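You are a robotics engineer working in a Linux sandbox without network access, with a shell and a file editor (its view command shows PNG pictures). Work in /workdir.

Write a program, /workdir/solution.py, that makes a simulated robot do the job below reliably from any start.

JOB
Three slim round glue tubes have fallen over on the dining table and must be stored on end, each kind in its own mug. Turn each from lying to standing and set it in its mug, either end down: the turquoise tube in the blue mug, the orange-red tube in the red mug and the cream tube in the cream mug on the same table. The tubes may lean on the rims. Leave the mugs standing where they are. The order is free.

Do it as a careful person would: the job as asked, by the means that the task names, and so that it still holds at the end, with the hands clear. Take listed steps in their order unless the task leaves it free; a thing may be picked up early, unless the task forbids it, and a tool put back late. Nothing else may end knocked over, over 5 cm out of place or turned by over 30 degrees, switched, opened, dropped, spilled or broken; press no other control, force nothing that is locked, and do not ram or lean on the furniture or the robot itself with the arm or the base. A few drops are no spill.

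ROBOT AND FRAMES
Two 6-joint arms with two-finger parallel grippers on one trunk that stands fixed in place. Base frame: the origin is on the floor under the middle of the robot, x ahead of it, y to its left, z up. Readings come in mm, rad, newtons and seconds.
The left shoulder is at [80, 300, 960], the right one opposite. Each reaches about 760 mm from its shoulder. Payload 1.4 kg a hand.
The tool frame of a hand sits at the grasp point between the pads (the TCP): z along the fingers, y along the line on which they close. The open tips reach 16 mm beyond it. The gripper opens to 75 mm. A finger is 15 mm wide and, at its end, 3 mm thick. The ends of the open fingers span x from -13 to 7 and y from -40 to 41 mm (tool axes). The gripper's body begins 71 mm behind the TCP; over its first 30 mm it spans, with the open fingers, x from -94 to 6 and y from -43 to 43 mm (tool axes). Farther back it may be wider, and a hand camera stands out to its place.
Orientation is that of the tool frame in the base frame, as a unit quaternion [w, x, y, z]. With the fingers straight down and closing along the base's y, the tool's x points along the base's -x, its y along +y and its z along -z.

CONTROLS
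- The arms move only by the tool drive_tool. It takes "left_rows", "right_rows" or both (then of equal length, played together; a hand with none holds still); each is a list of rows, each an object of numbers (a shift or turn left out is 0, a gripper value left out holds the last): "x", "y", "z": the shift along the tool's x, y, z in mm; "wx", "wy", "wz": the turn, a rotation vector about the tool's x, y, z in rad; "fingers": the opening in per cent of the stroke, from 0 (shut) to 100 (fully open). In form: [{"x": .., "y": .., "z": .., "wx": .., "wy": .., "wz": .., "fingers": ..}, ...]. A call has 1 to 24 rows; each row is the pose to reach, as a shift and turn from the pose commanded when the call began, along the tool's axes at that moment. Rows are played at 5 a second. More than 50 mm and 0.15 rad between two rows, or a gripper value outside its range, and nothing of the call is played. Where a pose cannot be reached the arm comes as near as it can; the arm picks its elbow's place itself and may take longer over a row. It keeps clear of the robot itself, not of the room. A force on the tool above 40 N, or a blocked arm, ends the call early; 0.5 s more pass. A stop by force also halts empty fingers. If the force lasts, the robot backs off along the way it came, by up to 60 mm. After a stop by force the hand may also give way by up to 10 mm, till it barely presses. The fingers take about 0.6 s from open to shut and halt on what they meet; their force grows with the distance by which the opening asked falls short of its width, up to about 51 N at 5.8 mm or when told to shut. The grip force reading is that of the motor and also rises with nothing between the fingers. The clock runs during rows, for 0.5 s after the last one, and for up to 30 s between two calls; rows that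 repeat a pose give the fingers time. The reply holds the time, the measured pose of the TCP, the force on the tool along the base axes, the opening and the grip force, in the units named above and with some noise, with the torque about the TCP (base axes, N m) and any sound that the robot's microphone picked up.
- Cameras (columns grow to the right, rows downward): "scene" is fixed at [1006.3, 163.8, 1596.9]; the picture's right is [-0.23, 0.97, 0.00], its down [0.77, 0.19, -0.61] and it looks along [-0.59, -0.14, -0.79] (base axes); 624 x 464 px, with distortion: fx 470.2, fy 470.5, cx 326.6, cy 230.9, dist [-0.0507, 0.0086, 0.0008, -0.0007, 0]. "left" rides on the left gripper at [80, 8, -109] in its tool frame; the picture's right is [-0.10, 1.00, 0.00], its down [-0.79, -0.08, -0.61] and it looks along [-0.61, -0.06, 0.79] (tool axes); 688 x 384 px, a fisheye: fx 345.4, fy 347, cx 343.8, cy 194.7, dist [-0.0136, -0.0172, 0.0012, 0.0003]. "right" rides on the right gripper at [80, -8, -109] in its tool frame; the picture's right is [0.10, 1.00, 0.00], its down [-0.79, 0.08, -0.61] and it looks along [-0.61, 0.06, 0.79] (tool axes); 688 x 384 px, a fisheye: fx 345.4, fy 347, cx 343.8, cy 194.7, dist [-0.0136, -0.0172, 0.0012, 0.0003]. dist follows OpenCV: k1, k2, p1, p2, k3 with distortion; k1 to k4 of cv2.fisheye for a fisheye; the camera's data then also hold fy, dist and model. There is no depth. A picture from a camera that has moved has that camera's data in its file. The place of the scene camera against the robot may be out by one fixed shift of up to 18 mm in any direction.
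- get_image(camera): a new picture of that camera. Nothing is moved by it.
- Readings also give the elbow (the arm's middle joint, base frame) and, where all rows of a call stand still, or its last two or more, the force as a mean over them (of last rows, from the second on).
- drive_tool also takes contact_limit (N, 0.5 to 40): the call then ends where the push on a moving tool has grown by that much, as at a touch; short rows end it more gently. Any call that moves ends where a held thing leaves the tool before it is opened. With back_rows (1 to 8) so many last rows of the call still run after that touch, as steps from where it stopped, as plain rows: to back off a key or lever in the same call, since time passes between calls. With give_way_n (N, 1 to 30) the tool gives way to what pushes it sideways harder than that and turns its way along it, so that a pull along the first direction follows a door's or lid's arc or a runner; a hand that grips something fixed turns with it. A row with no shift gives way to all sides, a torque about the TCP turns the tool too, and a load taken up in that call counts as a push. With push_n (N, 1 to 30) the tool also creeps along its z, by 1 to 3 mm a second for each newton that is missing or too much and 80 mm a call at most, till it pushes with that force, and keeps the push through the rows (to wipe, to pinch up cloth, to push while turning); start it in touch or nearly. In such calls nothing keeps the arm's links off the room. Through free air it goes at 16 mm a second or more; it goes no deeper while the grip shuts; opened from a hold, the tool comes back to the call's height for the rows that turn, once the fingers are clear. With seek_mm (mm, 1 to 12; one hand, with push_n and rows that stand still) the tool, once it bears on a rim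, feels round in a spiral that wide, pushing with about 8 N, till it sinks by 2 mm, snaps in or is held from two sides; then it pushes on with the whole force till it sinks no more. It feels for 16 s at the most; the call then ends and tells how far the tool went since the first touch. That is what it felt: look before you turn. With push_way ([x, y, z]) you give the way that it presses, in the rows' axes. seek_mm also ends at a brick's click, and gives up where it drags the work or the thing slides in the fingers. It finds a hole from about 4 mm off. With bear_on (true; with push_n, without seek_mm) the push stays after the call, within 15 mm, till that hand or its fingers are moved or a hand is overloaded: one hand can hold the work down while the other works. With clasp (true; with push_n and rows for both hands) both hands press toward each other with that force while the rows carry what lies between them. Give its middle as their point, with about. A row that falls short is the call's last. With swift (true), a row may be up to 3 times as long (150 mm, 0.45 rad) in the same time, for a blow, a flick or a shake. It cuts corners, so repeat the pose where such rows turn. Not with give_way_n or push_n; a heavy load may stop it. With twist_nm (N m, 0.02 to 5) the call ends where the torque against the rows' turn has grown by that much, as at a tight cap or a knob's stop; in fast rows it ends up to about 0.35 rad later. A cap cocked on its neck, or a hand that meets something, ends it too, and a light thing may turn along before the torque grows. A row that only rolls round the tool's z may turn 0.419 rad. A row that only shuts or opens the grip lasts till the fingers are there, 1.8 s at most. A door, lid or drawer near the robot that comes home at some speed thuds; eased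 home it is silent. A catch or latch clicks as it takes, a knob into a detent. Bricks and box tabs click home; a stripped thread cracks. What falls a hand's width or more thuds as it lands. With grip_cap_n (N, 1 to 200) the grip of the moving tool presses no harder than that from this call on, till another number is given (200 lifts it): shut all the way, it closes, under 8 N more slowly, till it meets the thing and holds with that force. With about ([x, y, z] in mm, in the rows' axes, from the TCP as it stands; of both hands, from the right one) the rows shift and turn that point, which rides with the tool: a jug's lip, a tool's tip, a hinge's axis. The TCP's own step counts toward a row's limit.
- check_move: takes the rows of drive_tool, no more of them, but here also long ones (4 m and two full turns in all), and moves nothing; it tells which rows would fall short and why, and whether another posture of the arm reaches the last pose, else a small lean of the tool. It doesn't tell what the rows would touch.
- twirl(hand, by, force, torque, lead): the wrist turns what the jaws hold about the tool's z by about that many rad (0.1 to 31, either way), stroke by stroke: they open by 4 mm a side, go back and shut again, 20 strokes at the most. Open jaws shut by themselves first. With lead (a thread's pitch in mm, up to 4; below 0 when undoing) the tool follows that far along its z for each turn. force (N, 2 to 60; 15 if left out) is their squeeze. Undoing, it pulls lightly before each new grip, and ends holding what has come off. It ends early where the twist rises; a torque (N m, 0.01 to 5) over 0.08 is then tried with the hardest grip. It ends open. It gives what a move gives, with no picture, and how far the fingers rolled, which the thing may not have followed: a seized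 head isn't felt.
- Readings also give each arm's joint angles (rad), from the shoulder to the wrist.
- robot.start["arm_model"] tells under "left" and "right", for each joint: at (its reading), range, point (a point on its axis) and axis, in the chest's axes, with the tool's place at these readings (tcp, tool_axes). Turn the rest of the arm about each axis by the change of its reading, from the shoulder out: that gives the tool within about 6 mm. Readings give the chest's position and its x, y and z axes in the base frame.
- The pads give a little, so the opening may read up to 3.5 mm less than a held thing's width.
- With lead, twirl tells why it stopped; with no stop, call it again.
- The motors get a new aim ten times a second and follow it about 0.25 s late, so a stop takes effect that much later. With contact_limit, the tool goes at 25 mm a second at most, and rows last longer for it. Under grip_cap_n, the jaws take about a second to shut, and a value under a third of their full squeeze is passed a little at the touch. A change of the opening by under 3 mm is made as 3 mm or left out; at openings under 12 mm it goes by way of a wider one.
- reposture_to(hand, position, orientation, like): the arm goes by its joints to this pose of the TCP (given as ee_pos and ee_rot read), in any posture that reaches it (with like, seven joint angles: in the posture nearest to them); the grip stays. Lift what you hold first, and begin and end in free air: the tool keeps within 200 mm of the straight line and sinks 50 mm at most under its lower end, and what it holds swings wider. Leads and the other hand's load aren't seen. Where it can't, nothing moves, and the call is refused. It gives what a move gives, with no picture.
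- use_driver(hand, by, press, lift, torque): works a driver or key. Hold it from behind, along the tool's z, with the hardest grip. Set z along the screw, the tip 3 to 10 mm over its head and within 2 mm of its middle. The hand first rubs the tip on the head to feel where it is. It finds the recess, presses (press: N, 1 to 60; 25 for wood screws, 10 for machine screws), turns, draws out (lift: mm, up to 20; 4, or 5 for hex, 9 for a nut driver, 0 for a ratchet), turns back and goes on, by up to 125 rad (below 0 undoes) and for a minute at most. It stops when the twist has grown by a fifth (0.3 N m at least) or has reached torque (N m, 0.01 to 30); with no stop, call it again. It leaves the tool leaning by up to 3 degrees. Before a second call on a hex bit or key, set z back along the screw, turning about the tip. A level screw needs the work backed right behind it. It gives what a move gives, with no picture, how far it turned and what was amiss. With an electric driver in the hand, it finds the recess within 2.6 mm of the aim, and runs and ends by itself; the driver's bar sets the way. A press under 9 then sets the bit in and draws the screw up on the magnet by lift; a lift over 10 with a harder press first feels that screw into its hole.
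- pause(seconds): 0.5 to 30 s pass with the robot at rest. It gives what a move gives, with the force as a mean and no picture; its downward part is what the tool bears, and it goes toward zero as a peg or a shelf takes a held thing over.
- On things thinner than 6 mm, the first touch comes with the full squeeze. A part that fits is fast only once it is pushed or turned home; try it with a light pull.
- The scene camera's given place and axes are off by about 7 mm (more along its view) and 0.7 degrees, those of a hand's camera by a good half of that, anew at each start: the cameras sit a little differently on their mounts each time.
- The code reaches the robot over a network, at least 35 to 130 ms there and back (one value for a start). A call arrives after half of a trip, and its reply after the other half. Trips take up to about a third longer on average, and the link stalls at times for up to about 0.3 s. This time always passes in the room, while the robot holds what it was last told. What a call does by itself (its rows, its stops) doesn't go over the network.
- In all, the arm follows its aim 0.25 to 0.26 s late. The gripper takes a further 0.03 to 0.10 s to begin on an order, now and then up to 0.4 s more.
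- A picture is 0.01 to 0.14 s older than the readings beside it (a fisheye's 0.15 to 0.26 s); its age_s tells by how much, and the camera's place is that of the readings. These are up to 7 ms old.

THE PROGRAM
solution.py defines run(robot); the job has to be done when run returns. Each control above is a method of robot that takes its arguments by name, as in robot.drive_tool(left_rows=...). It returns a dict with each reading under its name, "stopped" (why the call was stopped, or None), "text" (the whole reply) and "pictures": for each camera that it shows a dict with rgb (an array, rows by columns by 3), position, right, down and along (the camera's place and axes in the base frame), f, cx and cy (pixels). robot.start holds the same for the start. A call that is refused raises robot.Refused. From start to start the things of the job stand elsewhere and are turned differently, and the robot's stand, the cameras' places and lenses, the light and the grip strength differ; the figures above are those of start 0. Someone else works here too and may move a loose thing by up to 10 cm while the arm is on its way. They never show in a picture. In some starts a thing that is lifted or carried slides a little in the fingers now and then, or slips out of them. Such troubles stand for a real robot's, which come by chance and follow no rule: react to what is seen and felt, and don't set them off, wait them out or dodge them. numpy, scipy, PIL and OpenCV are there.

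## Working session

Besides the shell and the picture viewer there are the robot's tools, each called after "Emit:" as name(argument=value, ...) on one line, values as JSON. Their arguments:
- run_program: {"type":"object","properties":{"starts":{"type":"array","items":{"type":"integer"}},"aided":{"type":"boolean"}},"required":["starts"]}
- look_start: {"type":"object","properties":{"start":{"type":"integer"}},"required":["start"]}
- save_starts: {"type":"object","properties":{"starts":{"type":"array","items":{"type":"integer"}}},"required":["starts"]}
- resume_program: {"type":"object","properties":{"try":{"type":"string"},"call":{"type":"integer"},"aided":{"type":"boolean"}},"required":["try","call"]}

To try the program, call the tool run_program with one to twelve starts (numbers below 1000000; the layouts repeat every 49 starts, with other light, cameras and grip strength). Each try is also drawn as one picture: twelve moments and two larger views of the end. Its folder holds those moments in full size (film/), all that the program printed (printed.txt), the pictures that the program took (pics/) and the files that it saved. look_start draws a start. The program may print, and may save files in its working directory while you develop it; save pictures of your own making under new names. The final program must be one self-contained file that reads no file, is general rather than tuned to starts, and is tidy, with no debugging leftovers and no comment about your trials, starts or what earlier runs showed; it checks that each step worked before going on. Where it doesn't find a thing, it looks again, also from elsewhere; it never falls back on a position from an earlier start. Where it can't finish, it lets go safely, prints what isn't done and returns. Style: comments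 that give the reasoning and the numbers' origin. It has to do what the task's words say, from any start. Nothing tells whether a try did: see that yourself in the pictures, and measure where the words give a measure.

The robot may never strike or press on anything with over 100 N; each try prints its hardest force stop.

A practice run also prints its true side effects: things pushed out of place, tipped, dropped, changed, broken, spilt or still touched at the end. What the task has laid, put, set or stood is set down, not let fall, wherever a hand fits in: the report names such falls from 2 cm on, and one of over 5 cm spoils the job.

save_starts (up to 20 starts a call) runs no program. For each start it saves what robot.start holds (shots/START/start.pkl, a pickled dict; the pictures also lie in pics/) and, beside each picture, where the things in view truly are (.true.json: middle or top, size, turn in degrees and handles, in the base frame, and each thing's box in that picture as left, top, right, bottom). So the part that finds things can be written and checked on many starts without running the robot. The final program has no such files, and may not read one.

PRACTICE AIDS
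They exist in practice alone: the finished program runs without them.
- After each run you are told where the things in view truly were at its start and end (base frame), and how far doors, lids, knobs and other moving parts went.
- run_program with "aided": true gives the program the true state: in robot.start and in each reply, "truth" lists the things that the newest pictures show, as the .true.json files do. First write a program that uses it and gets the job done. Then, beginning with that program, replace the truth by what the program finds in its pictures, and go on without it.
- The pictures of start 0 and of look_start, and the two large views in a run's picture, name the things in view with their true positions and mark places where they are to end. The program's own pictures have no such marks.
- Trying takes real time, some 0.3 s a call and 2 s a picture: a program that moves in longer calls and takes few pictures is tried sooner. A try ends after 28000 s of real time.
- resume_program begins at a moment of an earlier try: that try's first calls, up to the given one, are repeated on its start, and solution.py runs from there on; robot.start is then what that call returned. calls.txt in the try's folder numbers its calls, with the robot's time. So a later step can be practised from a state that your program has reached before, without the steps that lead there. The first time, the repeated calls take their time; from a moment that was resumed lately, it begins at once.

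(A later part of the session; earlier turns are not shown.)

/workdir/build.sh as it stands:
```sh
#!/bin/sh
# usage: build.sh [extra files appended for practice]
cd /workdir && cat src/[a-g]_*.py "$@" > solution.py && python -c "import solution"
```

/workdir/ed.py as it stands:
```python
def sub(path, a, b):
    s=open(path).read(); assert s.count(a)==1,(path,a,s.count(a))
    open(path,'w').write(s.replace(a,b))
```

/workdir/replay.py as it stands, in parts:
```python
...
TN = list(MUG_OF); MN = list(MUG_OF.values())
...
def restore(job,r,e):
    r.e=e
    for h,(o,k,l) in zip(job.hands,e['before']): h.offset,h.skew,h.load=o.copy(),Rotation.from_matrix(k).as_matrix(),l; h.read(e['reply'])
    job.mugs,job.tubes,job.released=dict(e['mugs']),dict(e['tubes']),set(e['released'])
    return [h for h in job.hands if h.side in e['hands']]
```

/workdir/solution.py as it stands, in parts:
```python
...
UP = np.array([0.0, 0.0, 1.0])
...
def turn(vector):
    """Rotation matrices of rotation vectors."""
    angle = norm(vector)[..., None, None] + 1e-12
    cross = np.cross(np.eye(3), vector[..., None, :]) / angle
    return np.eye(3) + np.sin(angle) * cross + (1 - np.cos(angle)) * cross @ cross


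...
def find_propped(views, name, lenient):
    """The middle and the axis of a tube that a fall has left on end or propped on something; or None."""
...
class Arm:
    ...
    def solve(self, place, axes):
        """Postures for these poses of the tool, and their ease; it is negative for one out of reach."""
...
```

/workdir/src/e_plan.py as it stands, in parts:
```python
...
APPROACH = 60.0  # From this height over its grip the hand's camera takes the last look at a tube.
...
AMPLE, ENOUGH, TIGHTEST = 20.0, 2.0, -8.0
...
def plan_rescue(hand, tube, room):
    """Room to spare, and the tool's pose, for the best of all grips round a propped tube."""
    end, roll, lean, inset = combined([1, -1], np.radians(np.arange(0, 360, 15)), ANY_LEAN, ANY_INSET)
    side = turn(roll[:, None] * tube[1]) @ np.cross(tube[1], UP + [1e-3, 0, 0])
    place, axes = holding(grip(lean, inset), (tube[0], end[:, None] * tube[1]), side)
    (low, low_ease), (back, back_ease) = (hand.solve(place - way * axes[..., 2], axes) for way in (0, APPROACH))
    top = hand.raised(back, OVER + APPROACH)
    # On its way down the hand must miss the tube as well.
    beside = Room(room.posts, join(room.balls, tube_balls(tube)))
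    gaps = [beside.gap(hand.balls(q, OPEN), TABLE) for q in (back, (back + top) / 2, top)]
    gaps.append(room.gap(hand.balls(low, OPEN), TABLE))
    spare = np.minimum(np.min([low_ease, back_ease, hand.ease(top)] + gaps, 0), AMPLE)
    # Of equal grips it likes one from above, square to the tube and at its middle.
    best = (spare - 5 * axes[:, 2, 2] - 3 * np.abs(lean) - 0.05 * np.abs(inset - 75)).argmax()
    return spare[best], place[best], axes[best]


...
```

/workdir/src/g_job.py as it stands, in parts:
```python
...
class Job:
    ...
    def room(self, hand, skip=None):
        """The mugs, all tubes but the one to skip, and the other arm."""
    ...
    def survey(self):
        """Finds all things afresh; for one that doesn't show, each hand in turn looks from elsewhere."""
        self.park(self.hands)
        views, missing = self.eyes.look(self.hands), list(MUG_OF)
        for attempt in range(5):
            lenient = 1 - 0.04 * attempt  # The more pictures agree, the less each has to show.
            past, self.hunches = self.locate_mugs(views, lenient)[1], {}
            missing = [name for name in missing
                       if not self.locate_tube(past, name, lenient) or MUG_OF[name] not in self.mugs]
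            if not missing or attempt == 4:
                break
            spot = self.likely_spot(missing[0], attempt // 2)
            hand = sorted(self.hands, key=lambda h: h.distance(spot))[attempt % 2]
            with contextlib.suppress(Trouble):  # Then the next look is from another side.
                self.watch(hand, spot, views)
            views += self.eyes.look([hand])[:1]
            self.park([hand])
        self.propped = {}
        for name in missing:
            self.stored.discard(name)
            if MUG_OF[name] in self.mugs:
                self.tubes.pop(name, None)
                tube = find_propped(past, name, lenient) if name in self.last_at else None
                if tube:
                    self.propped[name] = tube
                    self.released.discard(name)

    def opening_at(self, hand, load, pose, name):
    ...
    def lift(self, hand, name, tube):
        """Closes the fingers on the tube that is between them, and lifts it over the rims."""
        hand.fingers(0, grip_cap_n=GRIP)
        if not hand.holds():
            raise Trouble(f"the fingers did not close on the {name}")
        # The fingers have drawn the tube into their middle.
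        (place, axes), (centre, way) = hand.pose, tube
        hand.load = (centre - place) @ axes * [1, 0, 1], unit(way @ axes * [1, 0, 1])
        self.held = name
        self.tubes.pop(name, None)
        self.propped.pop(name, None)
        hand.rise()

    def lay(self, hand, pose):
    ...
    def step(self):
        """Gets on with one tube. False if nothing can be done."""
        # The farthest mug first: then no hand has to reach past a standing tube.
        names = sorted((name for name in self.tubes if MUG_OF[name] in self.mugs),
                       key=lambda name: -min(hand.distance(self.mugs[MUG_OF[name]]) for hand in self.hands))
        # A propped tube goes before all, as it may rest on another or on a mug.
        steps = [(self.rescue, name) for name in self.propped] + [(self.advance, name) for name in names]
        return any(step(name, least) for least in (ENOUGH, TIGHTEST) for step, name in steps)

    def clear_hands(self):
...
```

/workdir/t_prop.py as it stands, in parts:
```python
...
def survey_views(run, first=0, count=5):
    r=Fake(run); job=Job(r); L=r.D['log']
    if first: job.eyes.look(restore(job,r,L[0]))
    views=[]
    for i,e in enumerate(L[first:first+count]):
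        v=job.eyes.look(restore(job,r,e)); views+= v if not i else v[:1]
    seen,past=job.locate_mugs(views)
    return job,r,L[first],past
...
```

```bash
cd /workdir && python - <<'E'
from ed import sub
sub('src/g_job.py','''                    self.propped[name] = tube
                    self.released.discard(name)
''','''                    self.propped[name] = tube
''')
sub('src/g_job.py','''        self.propped.pop(name, None)
''','''        self.propped.pop(name, None)
        self.released.discard(name)
''')
sub('src/g_job.py','''        steps = [(self.rescue, name) for name in self.propped] + [(self.advance, name) for name in names]
        return any(step(name, least) for least in (ENOUGH, TIGHTEST) for step, name in steps)
''','''        choices = [(self.rescue, name) for name in self.propped] + [(self.advance, name) for name in names]
        return any(action(name, least) for least in (ENOUGH, TIGHTEST) for action, name in choices)
''')
sub('src/e_plan.py','''    side = turn(roll[:, None] * tube[1]) @ np.cross(tube[1], UP + [1e-3, 0, 0])
''','''    side = turn(roll[:, None] * tube[1]) @ np.linalg.svd(tube[1][None])[2][1]  # From any line square to the tube.
''')
sub('src/e_plan.py','''    (low, low_ease), (back, back_ease) = (hand.solve(place - way * axes[..., 2], axes) for way in (0, APPROACH))
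''','''    (low, low_ease), (back, back_ease) = (hand.solve(place - off * axes[..., 2], axes) for off in (0, APPROACH))
''')
E
./build.sh; awk 'length>120{print FILENAME": "FNR}' src/*.py; diff -u good_v2.py solution.py | grep -v '^ ' ; wc -l solution.py; export OMP_NUM_THREADS=1; python - <<'E'
from t_prop import *
job,r,e,past=survey_views('runs/018_start143'); restore(job,r,e)
job.mugs={'blue mug': np.array([ 500.8, -117.3,    2.7]), 'red mug': np.array([419.6, 107.5,   5.5]), 'cream mug': np.array([ 685.4, -221. ,    3.6])}; job.released={TN[0],TN[2]}
for tube in (find_propped(past,TN[1],.84),(np.array([330.,-50,835]),UP)):
  for h in job.hands:
    s,p,a=plan_rescue(h,tube,job.room(h)); print(h.side,s,p,a[:,2].round(2).tolist(),a[:,1].round(2).tolist(),(tube[0]-p)@a, tube[1]@a)
E
```

```text
--- good_v2.py	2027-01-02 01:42:30.150924382 +0000
+++ solution.py	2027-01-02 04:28:09.212238138 +0000
@@ -9,7 +9,8 @@
-   The job ends when each tube has been seen to stand in its mug.
+   A tube that a slip has left propped up is laid flat again. The job ends when each tube has been
+   seen to stand in its mug.
@@ -79,9 +80,9 @@
-def pairs(first, second):
-    """Each of the first values with each of the second, as two rows."""
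-    return np.reshape(np.meshgrid(first, second), (2, -1))
+def combined(*values):
+    """All combinations of these values, as one row for each kind."""
+    return np.reshape(np.meshgrid(*values), (len(values), -1))
@@ -340,6 +341,8 @@
+SURE_MUG, SURE_TUBE = 0.27, 0.42  # Scores that the cloth and the room don't reach by chance.
+
@@ -529,6 +532,13 @@
+def leaning(poses):
+    """The same for tubes that have just one end on the table, at (x, y, heading, slope)."""
+    steep, flat = np.sin(poses[..., 3:]), np.cos(poses[..., 3:])
+    centre = at_height(poses, TABLE) + (TUBE_LENGTH / 2 * np.abs(steep) + TUBE_RADIUS * np.abs(flat)) * UP
+    return centre, flat * heading(poses[..., 2]) + steep * UP
+
+
@@ -547,25 +557,36 @@
-def find_lying(views, name, about=None, reach=None):
-    """The pose (x, y, heading) of a lying tube, and its score."""
-    clues = [TubeClues(view, name) for view in views]
+def fit_tube(clues, tube, spots, turns, spread, witnesses=1):
+    """The best pose of a whole tube, and its score, starting from each of the spots with each of the turns.
+
+    A pose is a spot followed by a turn; tube gives the middle and the axis that belong to it.
+    Only spots are tried at which so many pictures have the tube's colour.
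+    """
+    def poses_of(where, how):
+        return np.hstack([np.repeat(where, len(how), 0), np.tile(how, (len(where), 1))])
-        centre, way = lying(poses)
+        centre, way = tube(poses)
-    spots, angles = grid(6, about, reach), np.radians(np.arange(0, 180, 6))
-    spots = spots[pooled([clue.colour(at_height(spots[:, None], TABLE + TUBE_RADIUS)) for clue in clues]) > 0.25]
-    poses = np.column_stack([np.repeat(spots, len(angles), 0), np.tile(angles, len(spots))])
-    centre, way = lying(poses)
+    middles = tube(poses_of(spots, turns[:1]))[0]
+    colours = np.array([clue.colour(middles[:, None]) for clue in clues])
+    poses = poses_of(spots[(pooled(colours) > 0.25) & ((colours[:, 0] > 0.25).sum(0) >= witnesses)], turns)
+    centre, way = tube(poses)
-    return best_of(score, poses[keep][np.argsort(-flanks)[:3000]], np.array([4, 4, 0.04]))
+    return best_of(score, poses[keep][np.argsort(-flanks)[:3000]], np.array(spread))
+
+
+def find_lying(views, name, about=None, reach=None):
+    """The pose (x, y, heading) of a lying tube, and its score."""
+    return fit_tube([TubeClues(view, name) for view in views], lying, grid(6, about, reach),
+                    np.radians(np.arange(0, 180, 6))[:, None], [4, 4, 0.04])
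@@ -586,6 +607,23 @@
+def confirmed(views, name, tube, lenient):
+    """The same for a whole tube."""
+    (centre, way), clues = tube, [TubeClues(view, name) for view in views]
+    return witnessed(clues, centre - TUBE_LENGTH / 2 * way, way, TUBE_LENGTH, lenient)
+
+
+def find_propped(views, name, lenient):
+    """The middle and the axis of a tube that a fall has left on end or propped on something; or None."""
+    clues, fits = [TubeClues(view, name) for view in views], []
+    for slope in np.radians(np.arange(12, 90, 11)):
+        # From one try to the next the ends move by about 12 mm; a steep tube takes fewer headings for that.
+        turns = combined(np.linspace(0, 2 * np.pi, int(40 * np.cos(slope)) + 3, endpoint=False), [slope]).T
+        fits.append(fit_tube(clues, leaning, grid(8), turns, [4, 4, 0.06 / np.cos(slope), 0.06], witnesses=2))
+    tubes = [leaning(pose) for pose, score in sorted(fits, key=lambda fit: -fit[1]) if score > lenient * SURE_TUBE]
+    return next((tube for tube in tubes if confirmed(views, name, tube, lenient)), None)
+
+
@@ -872,7 +910,7 @@
-        if height > 14:  # More than the heights can be in error.
+        if height > beyond + 6:  # More than the heights can be in error.
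@@ -925,6 +963,8 @@
+# A tube that is only to be laid elsewhere may be gripped in any way that keeps the hand off the table.
+ANY_LEAN, ANY_INSET = np.radians(np.arange(-20, 31, 10)), np.linspace(20, 130, 7)
@@ -983,7 +1023,7 @@
-    offset, lean = np.radians(pairs(np.arange(-60, 61, 10), np.arange(-10, 16, 5)))
+    offset, lean = np.radians(combined(np.arange(-60, 61, 10), np.arange(-10, 16, 5)))
@@ -1034,7 +1074,7 @@
-    lean, inset = pairs(np.radians(np.arange(-20, 31, 10)), np.linspace(20, 130, 7))
+    lean, inset = combined(ANY_LEAN, ANY_INSET)
@@ -1048,6 +1088,23 @@
+def plan_rescue(hand, tube, room):
+    """Room to spare, and the tool's pose, for the best of all grips round a propped tube."""
+    end, roll, lean, inset = combined([1, -1], np.radians(np.arange(0, 360, 15)), ANY_LEAN, ANY_INSET)
+    side = turn(roll[:, None] * tube[1]) @ np.linalg.svd(tube[1][None])[2][1]  # From any line square to the tube.
+    place, axes = holding(grip(lean, inset), (tube[0], end[:, None] * tube[1]), side)
+    (low, low_ease), (back, back_ease) = (hand.solve(place - off * axes[..., 2], axes) for off in (0, APPROACH))
+    top = hand.raised(back, OVER + APPROACH)
+    # On its way down the hand must miss the tube as well.
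+    beside = Room(room.posts, join(room.balls, tube_balls(tube)))
+    gaps = [beside.gap(hand.balls(q, OPEN), TABLE) for q in (back, (back + top) / 2, top)]
+    gaps.append(room.gap(hand.balls(low, OPEN), TABLE))
+    spare = np.minimum(np.min([low_ease, back_ease, hand.ease(top)] + gaps, 0), AMPLE)
+    # Of equal grips it likes one from above, square to the tube and at its middle.
+    best = (spare - 5 * axes[:, 2, 2] - 3 * np.abs(lean) - 0.05 * np.abs(inset - 75)).argmax()
+    return spare[best], place[best], axes[best]
+
+
@@ -1149,7 +1206,6 @@
-SURE_MUG, SURE_TUBE = 0.27, 0.42  # Scores that the cloth and the room don't reach by chance.
@@ -1160,7 +1216,9 @@
+        self.propped = {}  # Name: middle and axis of those that a fall has left in some other attitude.
+        self.hunches = {}  # Name: where just one picture seems to show it.
@@ -1186,7 +1244,8 @@
-        return Room(posts, self.other(hand).body() + ARMS_APART)
+        propped = [tube_balls(tube) for name, tube in self.propped.items() if name != skip]
+        return Room(posts, join(self.other(hand).body() + ARMS_APART, *propped))
@@ -1243,7 +1302,10 @@
-            if pose is not None:
+            # One picture is not enough: a strip of red floor, too, can pass for a tube.
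+            if pose is not None and not confirmed(table, name, lying(pose), lenient):
+                self.hunches[name] = pose
+            elif pose is not None:
@@ -1256,33 +1318,42 @@
+    def likely_spot(self, name, rank):
+        """The likeliest (0) or the next likeliest (1) place to look for a tube or its mug."""
+        mug = self.mugs.get(MUG_OF[name])
+        if name in self.released:
+            return at_height(mug, RIM)
+        if name in self.hunches:
+            return at_height(self.hunches[name], TABLE)
+        if name in self.last_at and mug is not None:
+            return at_height((self.last_at[name], mug)[rank], TABLE)  # It may have slipped on its way.
+        return np.array([(400, 650)[rank], 0, TABLE])
+
-            past = self.locate_mugs(views, lenient)[1]
+            past, self.hunches = self.locate_mugs(views, lenient)[1], {}
-            name = missing[0]
-            if name in self.released:
-                spot = at_height(self.mugs[MUG_OF[name]], RIM)
-            elif name in self.last_at and MUG_OF[name] in self.mugs:
-                spot = at_height(self.last_at[name], TABLE)
-            else:
-                spot = np.array([(400, 650)[attempt // 2], 0, TABLE])
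+            spot = self.likely_spot(missing[0], attempt // 2)
+        self.propped = {}
+                tube = find_propped(past, name, lenient) if name in self.last_at else None
+                if tube:
+                    self.propped[name] = tube
@@ -1307,7 +1378,7 @@
-        """Grips the tube that lies at this pose, and lifts it over the rims."""
+        """Takes up the tube that lies at this pose."""
@@ -1321,21 +1392,27 @@
+        self.lift(hand, name, lying(now))
+
+    def lift(self, hand, name, tube):
+        """Closes the fingers on the tube that is between them, and lifts it over the rims."""
-        (place, axes), (centre, way) = hand.pose, lying(now)
+        (place, axes), (centre, way) = hand.pose, tube
-        del self.tubes[name]
+        self.tubes.pop(name, None)
+        self.propped.pop(name, None)
+        self.released.discard(name)
-        hand.touch_down(*at_table(hand.load, pose), 12)
+        hand.touch_down(*at_table(hand.load, pose), 16)
@@ -1406,12 +1483,34 @@
+    def handicap(self, name, hand):
+        """What has gone wrong twice is made to look less roomy, so that another way gets its turn."""
+        return 9.0 * max(self.setbacks[name, hand.side] - 1, 0)
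+
+    def rescue(self, name, least):
+        """Takes up a propped tube, to be laid down flat; False if no grip leaves so much room to spare."""
+        centre, way = self.propped[name]
+        plans = [(hand, *plan_rescue(hand, (centre, way), self.room(hand, name))) for hand in self.hands]
+        hand, spare, place, axes = max(plans, key=lambda plan: plan[1] - self.handicap(name, plan[0]))
+        if spare - self.handicap(name, hand) < least:
+            return False
+        self.attempt, back = (name, hand.side), place - APPROACH * axes[:, 2]
+        hand.travel(hand.raised(hand.solve(back, axes)[0], OVER + APPROACH), self.room(hand))
+        # Each look sets the hand's readings right for the posture that it is in.
+        self.locate_mugs(self.eyes.look([hand]))
+        hand.swing(hand.solve(back, axes)[0])
+        self.eyes.look([hand])
+        hand.settle(back, axes)
+        # With no table to feel for, it reaches a little farther, so that the tube is well between the pads.
+        hand.settle(place + 4 * axes[:, 2], axes)
+        self.lift(hand, name, (centre, way * np.sign(way @ axes[:, 0])))
+        return True
+
-        # What has gone wrong twice is made to look worse, so that another way gets its turn.
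-        handicaps = [9.0 * max(self.setbacks[name, hand.side] - 1, 0) for hand in self.hands]
+        handicaps = [self.handicap(name, hand) for hand in self.hands]
@@ -1437,10 +1536,12 @@
-        return any(self.advance(name, least) for least in (ENOUGH, TIGHTEST) for name in names)
+        # A propped tube goes before all, as it may rest on another or on a mug.
+        choices = [(self.rescue, name) for name in self.propped] + [(self.advance, name) for name in names]
+        return any(action(name, least) for least in (ENOUGH, TIGHTEST) for action, name in choices)
-        """After trouble: a tube that is still held is laid down near where it was, and the fingers open."""
+        """After trouble or a rescue: a tube that is held is laid down, and the fingers open."""
@@ -1448,7 +1549,9 @@
-                liking = rate_table(hand, hand.load, goals, room) - 0.05 * norm(goals[:, :2] - source[:2])
+                # Midway between its last place and its mug, it can't roll to an edge of the table.
+                midway = (source + self.mugs[MUG_OF[self.held]])[:2] / 2
+                liking = rate_table(hand, hand.load, goals, room) - 0.1 * norm(goals[:, :2] - midway)
1578 solution.py
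left 20.0 [203.7 -51.8 816.3] [-0.58, -0.23, -0.78] [-0.14, 0.97, -0.18] [18.3 -0.  -3.5] [ 0.9  0.  -0.3]
right 20.0 [203.8 -52.6 816.4] [-0.59, 0.01, -0.81] [0.07, 1.0, -0.04] [18.3 -0.  -3.5] [ 0.9 -0.  -0.3]
left 20.0 [330. -47. 835.] [0.0, -0.87, -0.5] [1.0, 0.0, 0.0] [-1.5 -0.   2.6] [-0.9  0.  -0.5]
right 20.0 [330. -53. 835.] [0.0, 0.87, -0.5] [-1.0, 0.0, 0.0] [-1.5  0.   2.6] [-0.9  0.  -0.5]
```

```bash
cd /workdir && ./build.sh && cp solution.py final_candidate_v2.py && md5sum solution.py && grep -nE "truth|pickle|open\(|imwrite|STATE|SETUP" solution.py
```

```text
880ff914a4c65de7d56da8b19211f4c9  solution.py
```

Emit:
run_program(starts=[300,311,314,317,320,323,326,329,335,338,341,343], aided=false)

```text
start 300: the program ran to its end; ended at 206 s after 152 calls; force stops 0; side effects: none; picture: runs/023_start300/film.png
truly, at the start (base frame, mm): glue tube middle [325.0, -120.0, 774.0], turned -90.0 degrees; mug middle [560.0, -1.0, 807.0], turned 27.0 degrees; glue tube middle [295.0, 0.0, 774.0], turned -90.0 degrees; mug middle [434.0, 195.0, 807.0], turned 95.0 degrees; glue tube middle [475.0, -200.0, 774.0], turned -90.0 degrees; mug middle [725.0, -223.0, 807.0], turned -118.0 degrees; mobile phone middle [460.0, 370.0, 765.0], turned -140.0 degrees
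truly, at the end (base frame, mm): glue tube middle [549.0, -11.0, 841.0], turned -67.0 degrees; mug middle [560.0, -1.0, 807.0], turned 27.0 degrees; glue tube middle [441.0, 177.0, 841.0], turned -150.0 degrees; mug middle [434.0, 195.0, 807.0], turned 95.0 degrees; glue tube middle [729.0, -208.0, 841.0], turned -80.0 degrees; mug middle [725.0, -223.0, 807.0], turned -118.0 degrees; mobile phone middle [460.0, 370.0, 765.0], turned -140.0 degrees
truly, parts that move: remote control channel button slides from 0 (shut) to 3 (open) mm: -0 at the start, -0 to -0 on the way, -0 at the end; remote control power button slides from 0 (shut) to 3 (open) mm: -0 at the start, -0 to -0 on the way, -0 at the end

start 311: the program ran to its end; ended at 190 s after 150 calls; force stops 0; side effects: none; picture: runs/023_start311/film.png
truly, at the start (base frame, mm): glue tube middle [275.0, -170.0, 774.0], turned -90.0 degrees; mug middle [535.0, -48.0, 807.0], turned -117.0 degrees; glue tube middle [245.0, -50.0, 774.0], turned -90.0 degrees; mug middle [434.0, 126.0, 807.0], turned -100.0 degrees; glue tube middle [425.0, -250.0, 774.0], turned -90.0 degrees; mug middle [701.0, -240.0, 807.0], turned 24.0 degrees; mobile phone middle [410.0, 320.0, 765.0], turned -140.0 degrees
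truly, at the end (base frame, mm): glue tube middle [547.0, -31.0, 841.0], turned -60.0 degrees; mug middle [535.0, -48.0, 807.0], turned -117.0 degrees; glue tube middle [441.0, 140.0, 841.0], turned -173.0 degrees; mug middle [434.0, 126.0, 807.0], turned -100.0 degrees; glue tube middle [688.0, -249.0, 841.0], turned -90.0 degrees; mug middle [701.0, -240.0, 807.0], turned 24.0 degrees; mobile phone middle [410.0, 320.0, 765.0], turned -140.0 degrees
truly, parts that move: remote control channel button slides from 0 (shut) to 3 (open) mm: -0 at the start, -0 to -0 on the way, -0 at the end; remote control power button slides from 0 (shut) to 3 (open) mm: -0 at the start, -0 to -0 on the way, -0 at the end

start 314: the program ran to its end; ended at 253 s after 193 calls; force stops 0; side effects: none; picture: runs/023_start314/film.png
truly, at the start (base frame, mm): glue tube middle [375.0, -170.0, 774.0], turned -90.0 degrees; mug middle [637.0, -40.0, 807.0], turned -22.0 degrees; glue tube middle [345.0, -50.0, 774.0], turned -90.0 degrees; mug middle [516.0, 95.0, 807.0], turned 177.0 degrees; glue tube middle [525.0, -250.0, 774.0], turned -90.0 degrees; mug middle [799.0, -259.0, 807.0], turned 25.0 degrees; mobile phone middle [510.0, 320.0, 765.0], turned -140.0 degrees
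truly, at the end (base frame, mm): glue tube middle [624.0, -33.0, 841.0], turned -70.0 degrees; mug middle [637.0, -40.0, 807.0], turned -22.0 degrees; glue tube middle [538.0, 96.0, 841.0], turned -55.0 degrees; mug middle [516.0, 95.0, 807.0], turned 177.0 degrees; glue tube middle [782.0, -262.0, 841.0], turned -77.0 degrees; mug middle [799.0, -259.0, 807.0], turned 25.0 degrees; mobile phone middle [510.0, 320.0, 765.0], turned -140.0 degrees
truly, parts that move: remote control channel button slides from 0 (shut) to 3 (open) mm: -0 at the start, -0 to -0 on the way, -0 at the end; remote control power button slides from 0 (shut) to 3 (open) mm: -0 at the start, -0 to -0 on the way, -0 at the end

start 317: the program ran to its end; ended at 244 s after 187 calls; force stops 0; side effects: none; picture: runs/023_start317/film.png
truly, at the start (base frame, mm): glue tube middle [375.0, -170.0, 774.0], turned -90.0 degrees; mug middle [615.0, -104.0, 807.0], turned 154.0 degrees; glue tube middle [345.0, -50.0, 774.0], turned -90.0 degrees; mug middle [477.0, 159.0, 807.0], turned 80.0 degrees; glue tube middle [525.0, -250.0, 774.0], turned -90.0 degrees; mug middle [771.0, -228.0, 807.0], turned -111.0 degrees; mobile phone middle [510.0, 320.0, 765.0], turned -140.0 degrees
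truly, at the end (base frame, mm): glue tube middle [637.0, -112.0, 841.0], turned -63.0 degrees; mug middle [615.0, -104.0, 807.0], turned 154.0 degrees; glue tube middle [477.0, 141.0, 841.0], turned -162.0 degrees; mug middle [477.0, 159.0, 807.0], turned 80.0 degrees; glue tube middle [776.0, -209.0, 841.0], turned -74.0 degrees; mug middle [771.0, -228.0, 807.0], turned -111.0 degrees; mobile phone middle [510.0, 320.0, 765.0], turned -140.0 degrees
truly, parts that move: remote control channel button slides from 0 (shut) to 3 (open) mm: -0 at the start, -0 to -0 on the way, -0 at the end; remote control power button slides from 0 (shut) to 3 (open) mm: -0 at the start, -0 to -0 on the way, -0 at the end

start 320: the program ran to its end; ended at 227 s after 165 calls; force stops 0; side effects: none; picture: runs/023_start320/film.png
truly, at the start (base frame, mm): glue tube middle [275.0, -70.0, 774.0], turned -90.0 degrees; mug middle [500.0, -12.0, 807.0], turned 134.0 degrees; glue tube middle [245.0, 50.0, 774.0], turned -90.0 degrees; mug middle [412.0, 214.0, 807.0], turned -7.0 degrees; glue tube middle [425.0, -150.0, 774.0], turned -90.0 degrees; mug middle [705.0, -168.0, 807.0], turned -74.0 degrees; mobile phone middle [410.0, 420.0, 765.0], turned -140.0 degrees
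truly, at the end (base frame, mm): glue tube middle [516.0, -24.0, 841.0], turned -65.0 degrees; mug middle [500.0, -12.0, 807.0], turned 134.0 degrees; glue tube middle [399.0, 214.0, 841.0], turned -146.0 degrees; mug middle [412.0, 214.0, 807.0], turned -7.0 degrees; glue tube middle [697.0, -151.0, 841.0], turned -83.0 degrees; mug middle [705.0, -168.0, 807.0], turned -74.0 degrees; mobile phone middle [410.0, 420.0, 765.0], turned -140.0 degrees
truly, parts that move: remote control channel button slides from 0 (shut) to 3 (open) mm: -0 at the start, -0 to -0 on the way, -0 at the end; remote control power button slides from 0 (shut) to 3 (open) mm: -0 at the start, -0 to -0 on the way, -0 at the end

start 323: the program ran to its end; ended at 328 s after 225 calls; force stops 0; side effects: none; picture: runs/023_start323/film.png
truly, at the start (base frame, mm): glue tube middle [375.0, -120.0, 774.0], turned -90.0 degrees; mug middle [623.0, -4.0, 807.0], turned 147.0 degrees; glue tube middle [345.0, 0.0, 774.0], turned -90.0 degrees; mug middle [475.0, 155.0, 807.0], turned -175.0 degrees; glue tube middle [525.0, -200.0, 774.0], turned -90.0 degrees; mug middle [764.0, -132.0, 807.0], turned -82.0 degrees; mobile phone middle [510.0, 370.0, 765.0], turned -140.0 degrees
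truly, at the end (base frame, mm): glue tube middle [643.0, -10.0, 841.0], turned -63.0 degrees; mug middle [623.0, -4.0, 807.0], turned 147.0 degrees; glue tube middle [495.0, 156.0, 841.0], turned -166.0 degrees; mug middle [475.0, 155.0, 807.0], turned -175.0 degrees; glue tube middle [765.0, -115.0, 841.0], turned 109.0 degrees; mug middle [764.0, -132.0, 807.0], turned -82.0 degrees; mobile phone middle [510.0, 370.0, 765.0], turned -140.0 degrees
truly, parts that move: remote control channel button slides from 0 (shut) to 3 (open) mm: -0 at the start, -0 to -0 on the way, -0 at the end; remote control power button slides from 0 (shut) to 3 (open) mm: -0 at the start, -0 to -0 on the way, -0 at the end
Trouble: the tube has left the left hand.

start 326: the program ran to its end; ended at 237 s after 178 calls; force stops 0; side effects: none; picture: runs/023_start326/film.png
truly, at the start (base frame, mm): glue tube middle [325.0, -120.0, 774.0], turned -90.0 degrees; mug middle [606.0, -6.0, 807.0], turned -85.0 degrees; glue tube middle [295.0, 0.0, 774.0], turned -90.0 degrees; mug middle [473.0, 173.0, 807.0], turned -171.0 degrees; glue tube middle [475.0, -200.0, 774.0], turned -90.0 degrees; mug middle [727.0, -198.0, 807.0], turned -154.0 degrees; mobile phone middle [460.0, 370.0, 765.0], turned -140.0 degrees
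truly, at the end (base frame, mm): glue tube middle [608.0, 16.0, 841.0], turned -115.0 degrees; mug middle [606.0, -6.0, 807.0], turned -85.0 degrees; glue tube middle [496.0, 178.0, 841.0], turned -98.0 degrees; mug middle [473.0, 173.0, 807.0], turned -171.0 degrees; glue tube middle [743.0, -188.0, 841.0], turned -82.0 degrees; mug middle [727.0, -198.0, 807.0], turned -155.0 degrees; mobile phone middle [460.0, 370.0, 765.0], turned -140.0 degrees
truly, parts that move: remote control channel button slides from 0 (shut) to 3 (open) mm: -0 at the start, -0 to -0 on the way, -0 at the end; remote control power button slides from 0 (shut) to 3 (open) mm: -0 at the start, -0 to -0 on the way, -0 at the end
Trouble: the turquoise tube is not where it was.

start 329: the program ran to its end; ended at 198 s after 152 calls; force stops 0; side effects: none; picture: runs/023_start329/film.png
truly, at the start (base frame, mm): glue tube middle [325.0, -120.0, 774.0], turned -90.0 degrees; mug middle [532.0, 23.0, 807.0], turned 58.0 degrees; glue tube middle [295.0, 0.0, 774.0], turned -90.0 degrees; mug middle [387.0, 179.0, 807.0], turned -120.0 degrees; glue tube middle [475.0, -200.0, 774.0], turned -90.0 degrees; mug middle [768.0, -188.0, 807.0], turned -86.0 degrees; mobile phone middle [460.0, 370.0, 765.0], turned -140.0 degrees
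truly, at the end (base frame, mm): glue tube middle [528.0, 9.0, 841.0], turned -64.0 degrees; mug middle [532.0, 23.0, 807.0], turned 58.0 degrees; glue tube middle [398.0, 194.0, 841.0], turned -66.0 degrees; mug middle [387.0, 179.0, 807.0], turned -120.0 degrees; glue tube middle [763.0, -169.0, 841.0], turned -87.0 degrees; mug middle [768.0, -188.0, 807.0], turned -86.0 degrees; mobile phone middle [460.0, 370.0, 765.0], turned -140.0 degrees
truly, parts that move: remote control channel button slides from 0 (shut) to 3 (open) mm: -0 at the start, -0 to -0 on the way, -0 at the end; remote control power button slides from 0 (shut) to 3 (open) mm: -0 at the start, -0 to -0 on the way, -0 at the end

start 335: the program ran to its end; ended at 250 s after 182 calls; force stops 0; side effects: none; picture: runs/023_start335/film.png
truly, at the start (base frame, mm): glue tube middle [275.0, -170.0, 774.0], turned -90.0 degrees; mug middle [556.0, -79.0, 807.0], turned -83.0 degrees; glue tube middle [245.0, -50.0, 774.0], turned -90.0 degrees; mug middle [441.0, 115.0, 807.0], turned -7.0 degrees; glue tube middle [425.0, -250.0, 774.0], turned -90.0 degrees; mug middle [700.0, -161.0, 807.0], turned -89.0 degrees; mobile phone middle [410.0, 320.0, 765.0], turned -140.0 degrees
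truly, at the end (base frame, mm): glue tube middle [556.0, -57.0, 841.0], turned -65.0 degrees; mug middle [556.0, -79.0, 807.0], turned -83.0 degrees; glue tube middle [425.0, 120.0, 841.0], turned 40.0 degrees; mug middle [441.0, 115.0, 807.0], turned -7.0 degrees; glue tube middle [702.0, -138.0, 841.0], turned -66.0 degrees; mug middle [700.0, -161.0, 807.0], turned -89.0 degrees; mobile phone middle [410.0, 320.0, 765.0], turned -140.0 degrees
truly, parts that move: remote control channel button slides from 0 (shut) to 3 (open) mm: -0 at the start, -0 to -0 on the way, -0 at the end; remote control power button slides from 0 (shut) to 3 (open) mm: -0 at the start, -0 to -0 on the way, -0 at the end
Trouble: the orange-red tube is not where it was.

start 338: the program ran to its end; ended at 210 s after 160 calls; force stops 0; side effects: none; picture: runs/023_start338/film.png
truly, at the start (base frame, mm): glue tube middle [275.0, -120.0, 774.0], turned -90.0 degrees; mug middle [541.0, -27.0, 807.0], turned -100.0 degrees; glue tube middle [245.0, 0.0, 774.0], turned -90.0 degrees; mug middle [386.0, 162.0, 807.0], turned -169.0 degrees; glue tube middle [425.0, -200.0, 774.0], turned -90.0 degrees; mug middle [701.0, -213.0, 807.0], turned -45.0 degrees; mobile phone middle [410.0, 370.0, 765.0], turned -140.0 degrees
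truly, at the end (base frame, mm): glue tube middle [549.0, -7.0, 841.0], turned -68.0 degrees; mug middle [541.0, -27.0, 807.0], turned -100.0 degrees; glue tube middle [411.0, 163.0, 841.0], turned -159.0 degrees; mug middle [386.0, 162.0, 807.0], turned -169.0 degrees; glue tube middle [690.0, -200.0, 841.0], turned -88.0 degrees; mug middle [701.0, -213.0, 807.0], turned -45.0 degrees; mobile phone middle [410.0, 370.0, 765.0], turned -140.0 degrees
truly, parts that move: remote control channel button slides from 0 (shut) to 3 (open) mm: -0 at the start, -0 to -0 on the way, -0 at the end; remote control power button slides from 0 (shut) to 3 (open) mm: -0 at the start, -0 to -0 on the way, -0 at the end

start 341: the program ran to its end; ended at 364 s after 278 calls; force stops 0; side effects: none; picture: runs/023_start341/film.png
truly, at the start (base frame, mm): glue tube middle [325.0, -120.0, 774.0], turned -90.0 degrees; mug middle [572.0, -78.0, 807.0], turned 116.0 degrees; glue tube middle [295.0, 0.0, 774.0], turned -90.0 degrees; mug middle [489.0, 175.0, 807.0], turned -13.0 degrees; glue tube middle [475.0, -200.0, 774.0], turned -90.0 degrees; mug middle [764.0, -153.0, 807.0], turned 178.0 degrees; mobile phone middle [460.0, 370.0, 765.0], turned -140.0 degrees
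truly, at the end (base frame, mm): glue tube middle [587.0, -95.0, 841.0], turned -172.0 degrees; mug middle [573.0, -78.0, 807.0], turned 116.0 degrees; glue tube middle [476.0, 181.0, 841.0], turned -127.0 degrees; mug middle [489.0, 175.0, 807.0], turned -13.0 degrees; glue tube middle [786.0, -155.0, 841.0], turned 95.0 degrees; mug middle [764.0, -153.0, 807.0], turned 178.0 degrees; mobile phone middle [460.0, 370.0, 765.0], turned -140.0 degrees
truly, parts that move: remote control channel button slides from 0 (shut) to 3 (open) mm: -0 at the start, -0 to -0 on the way, -0 at the end; remote control power button slides from 0 (shut) to 3 (open) mm: -0 at the start, -0 to -0 on the way, -0 at the end
Trouble: the cream tube is not where it was.
Trouble: the tube has left the right hand.

start 343: the program ran to its end; ended at 280 s after 214 calls; force stops 0; side effects: none; picture: runs/023_start343/film.png
truly, at the start (base frame, mm): glue tube middle [375.0, -70.0, 774.0], turned -90.0 degrees; mug middle [622.0, 98.0, 807.0], turned 11.0 degrees; glue tube middle [345.0, 50.0, 774.0], turned -90.0 degrees; mug middle [448.0, 222.0, 807.0], turned -136.0 degrees; glue tube middle [525.0, -150.0, 774.0], turned -90.0 degrees; mug middle [793.0, -27.0, 807.0], turned 71.0 degrees; mobile phone middle [510.0, 420.0, 765.0], turned -140.0 degrees
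truly, at the end (base frame, mm): glue tube middle [608.0, 94.0, 841.0], turned -44.0 degrees; mug middle [622.0, 98.0, 807.0], turned 11.0 degrees; glue tube middle [463.0, 236.0, 841.0], turned -142.0 degrees; mug middle [448.0, 222.0, 807.0], turned -136.0 degrees; glue tube middle [771.0, -49.0, 841.0], turned 122.0 degrees; mug middle [793.0, -27.0, 807.0], turned 71.0 degrees; mobile phone middle [510.0, 420.0, 765.0], turned -140.0 degrees
truly, parts that move: remote control channel button slides from 0 (shut) to 3 (open) mm: -0 at the start, -0 to -0 on the way, -0 at the end; remote control power button slides from 0 (shut) to 3 (open) mm: -0 at the start, -0 to -0 on the way, -0 at the end
Trouble: the tube has left the right hand.
```

```bash
cd /workdir && md5sum solution.py runs/023_start300/solution.py && python - <<'E'
import cv2,glob,numpy as np
T=[]
for r in sorted(glob.glob('runs/023_*')):
    im=cv2.imread(r+'/film.png')[400:600,960:1280]
    fs=sorted(glob.glob(r+'/film/*')); big=cv2.imread([f for f in fs if 'left' not in f and 'right' not in f][-1])
    big=cv2.resize(big,(440,327)); cv2.putText(big,r[-3:],(5,22),0,0.8,(0,255,255),2); T.append(big)
print(fs[-3:])
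cv2.imwrite('v/ends.png',np.vstack([np.hstack(T[i:i+4]) for i in (0,4,8)]))
E
```

```text
880ff914a4c65de7d56da8b19211f4c9  solution.py
880ff914a4c65de7d56da8b19211f4c9  runs/023_start300/solution.py
['runs/023_start343/film/09_217s.png', 'runs/023_start343/film/10_258s.png', 'runs/023_start343/film/11_280s.png']
```

View /workdir/v/ends.png

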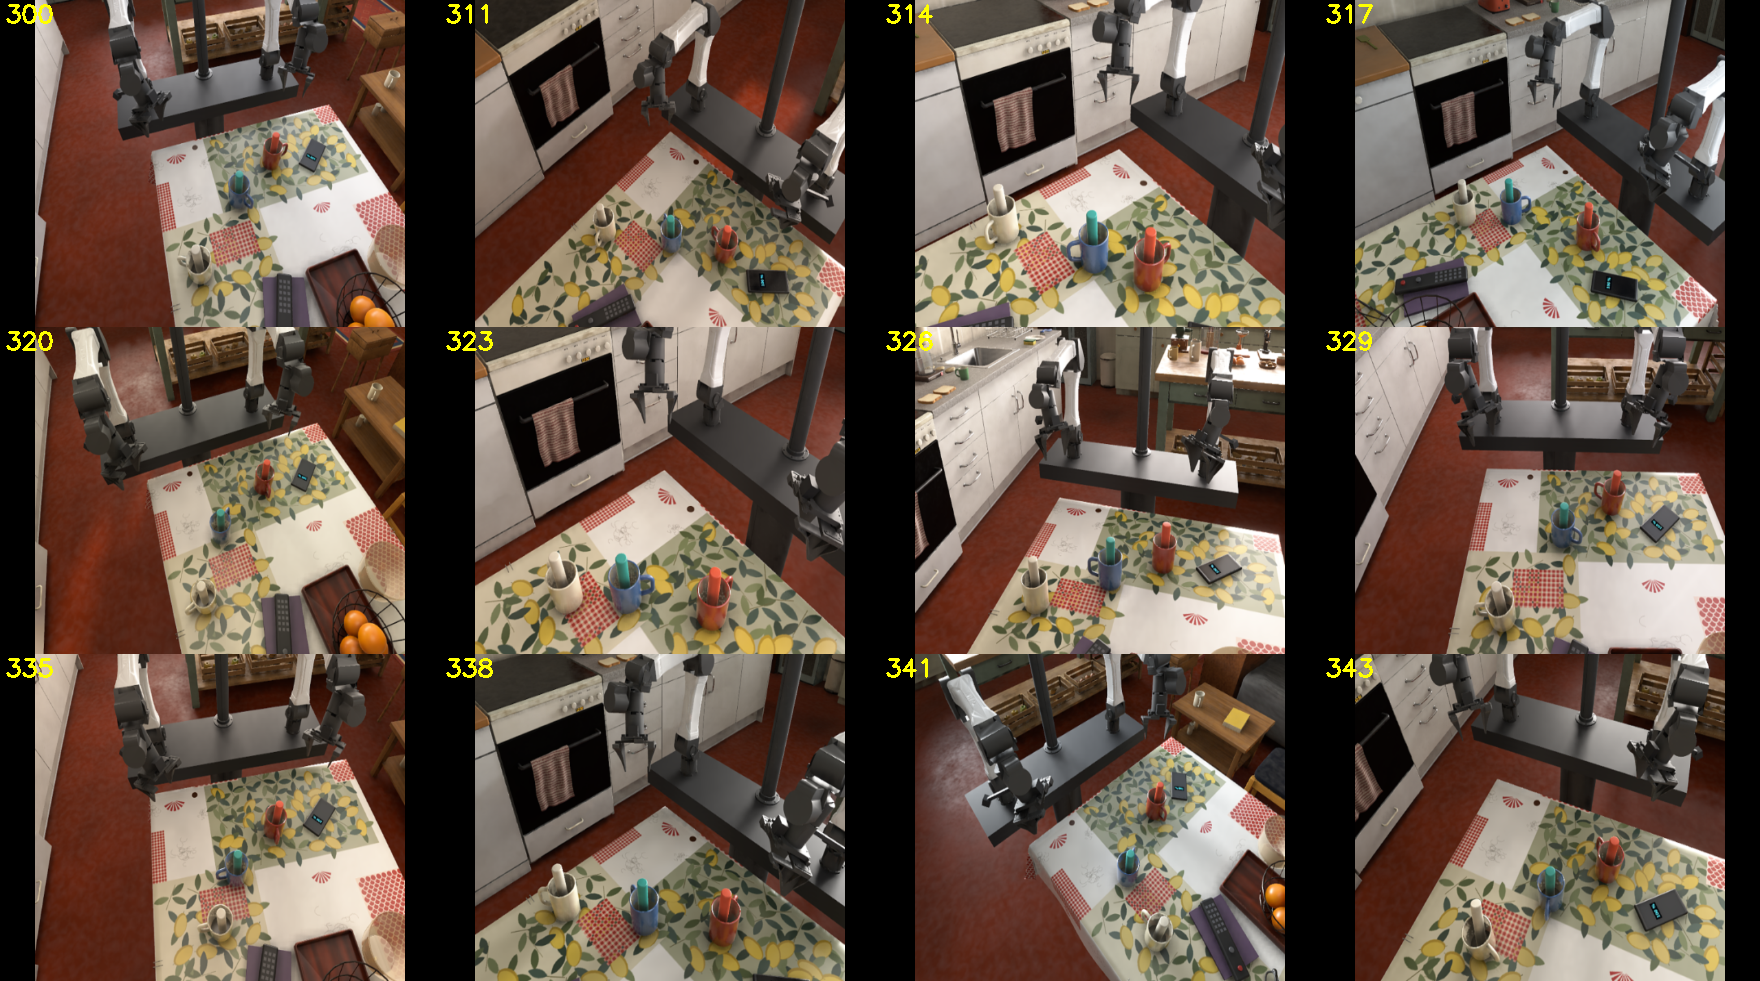

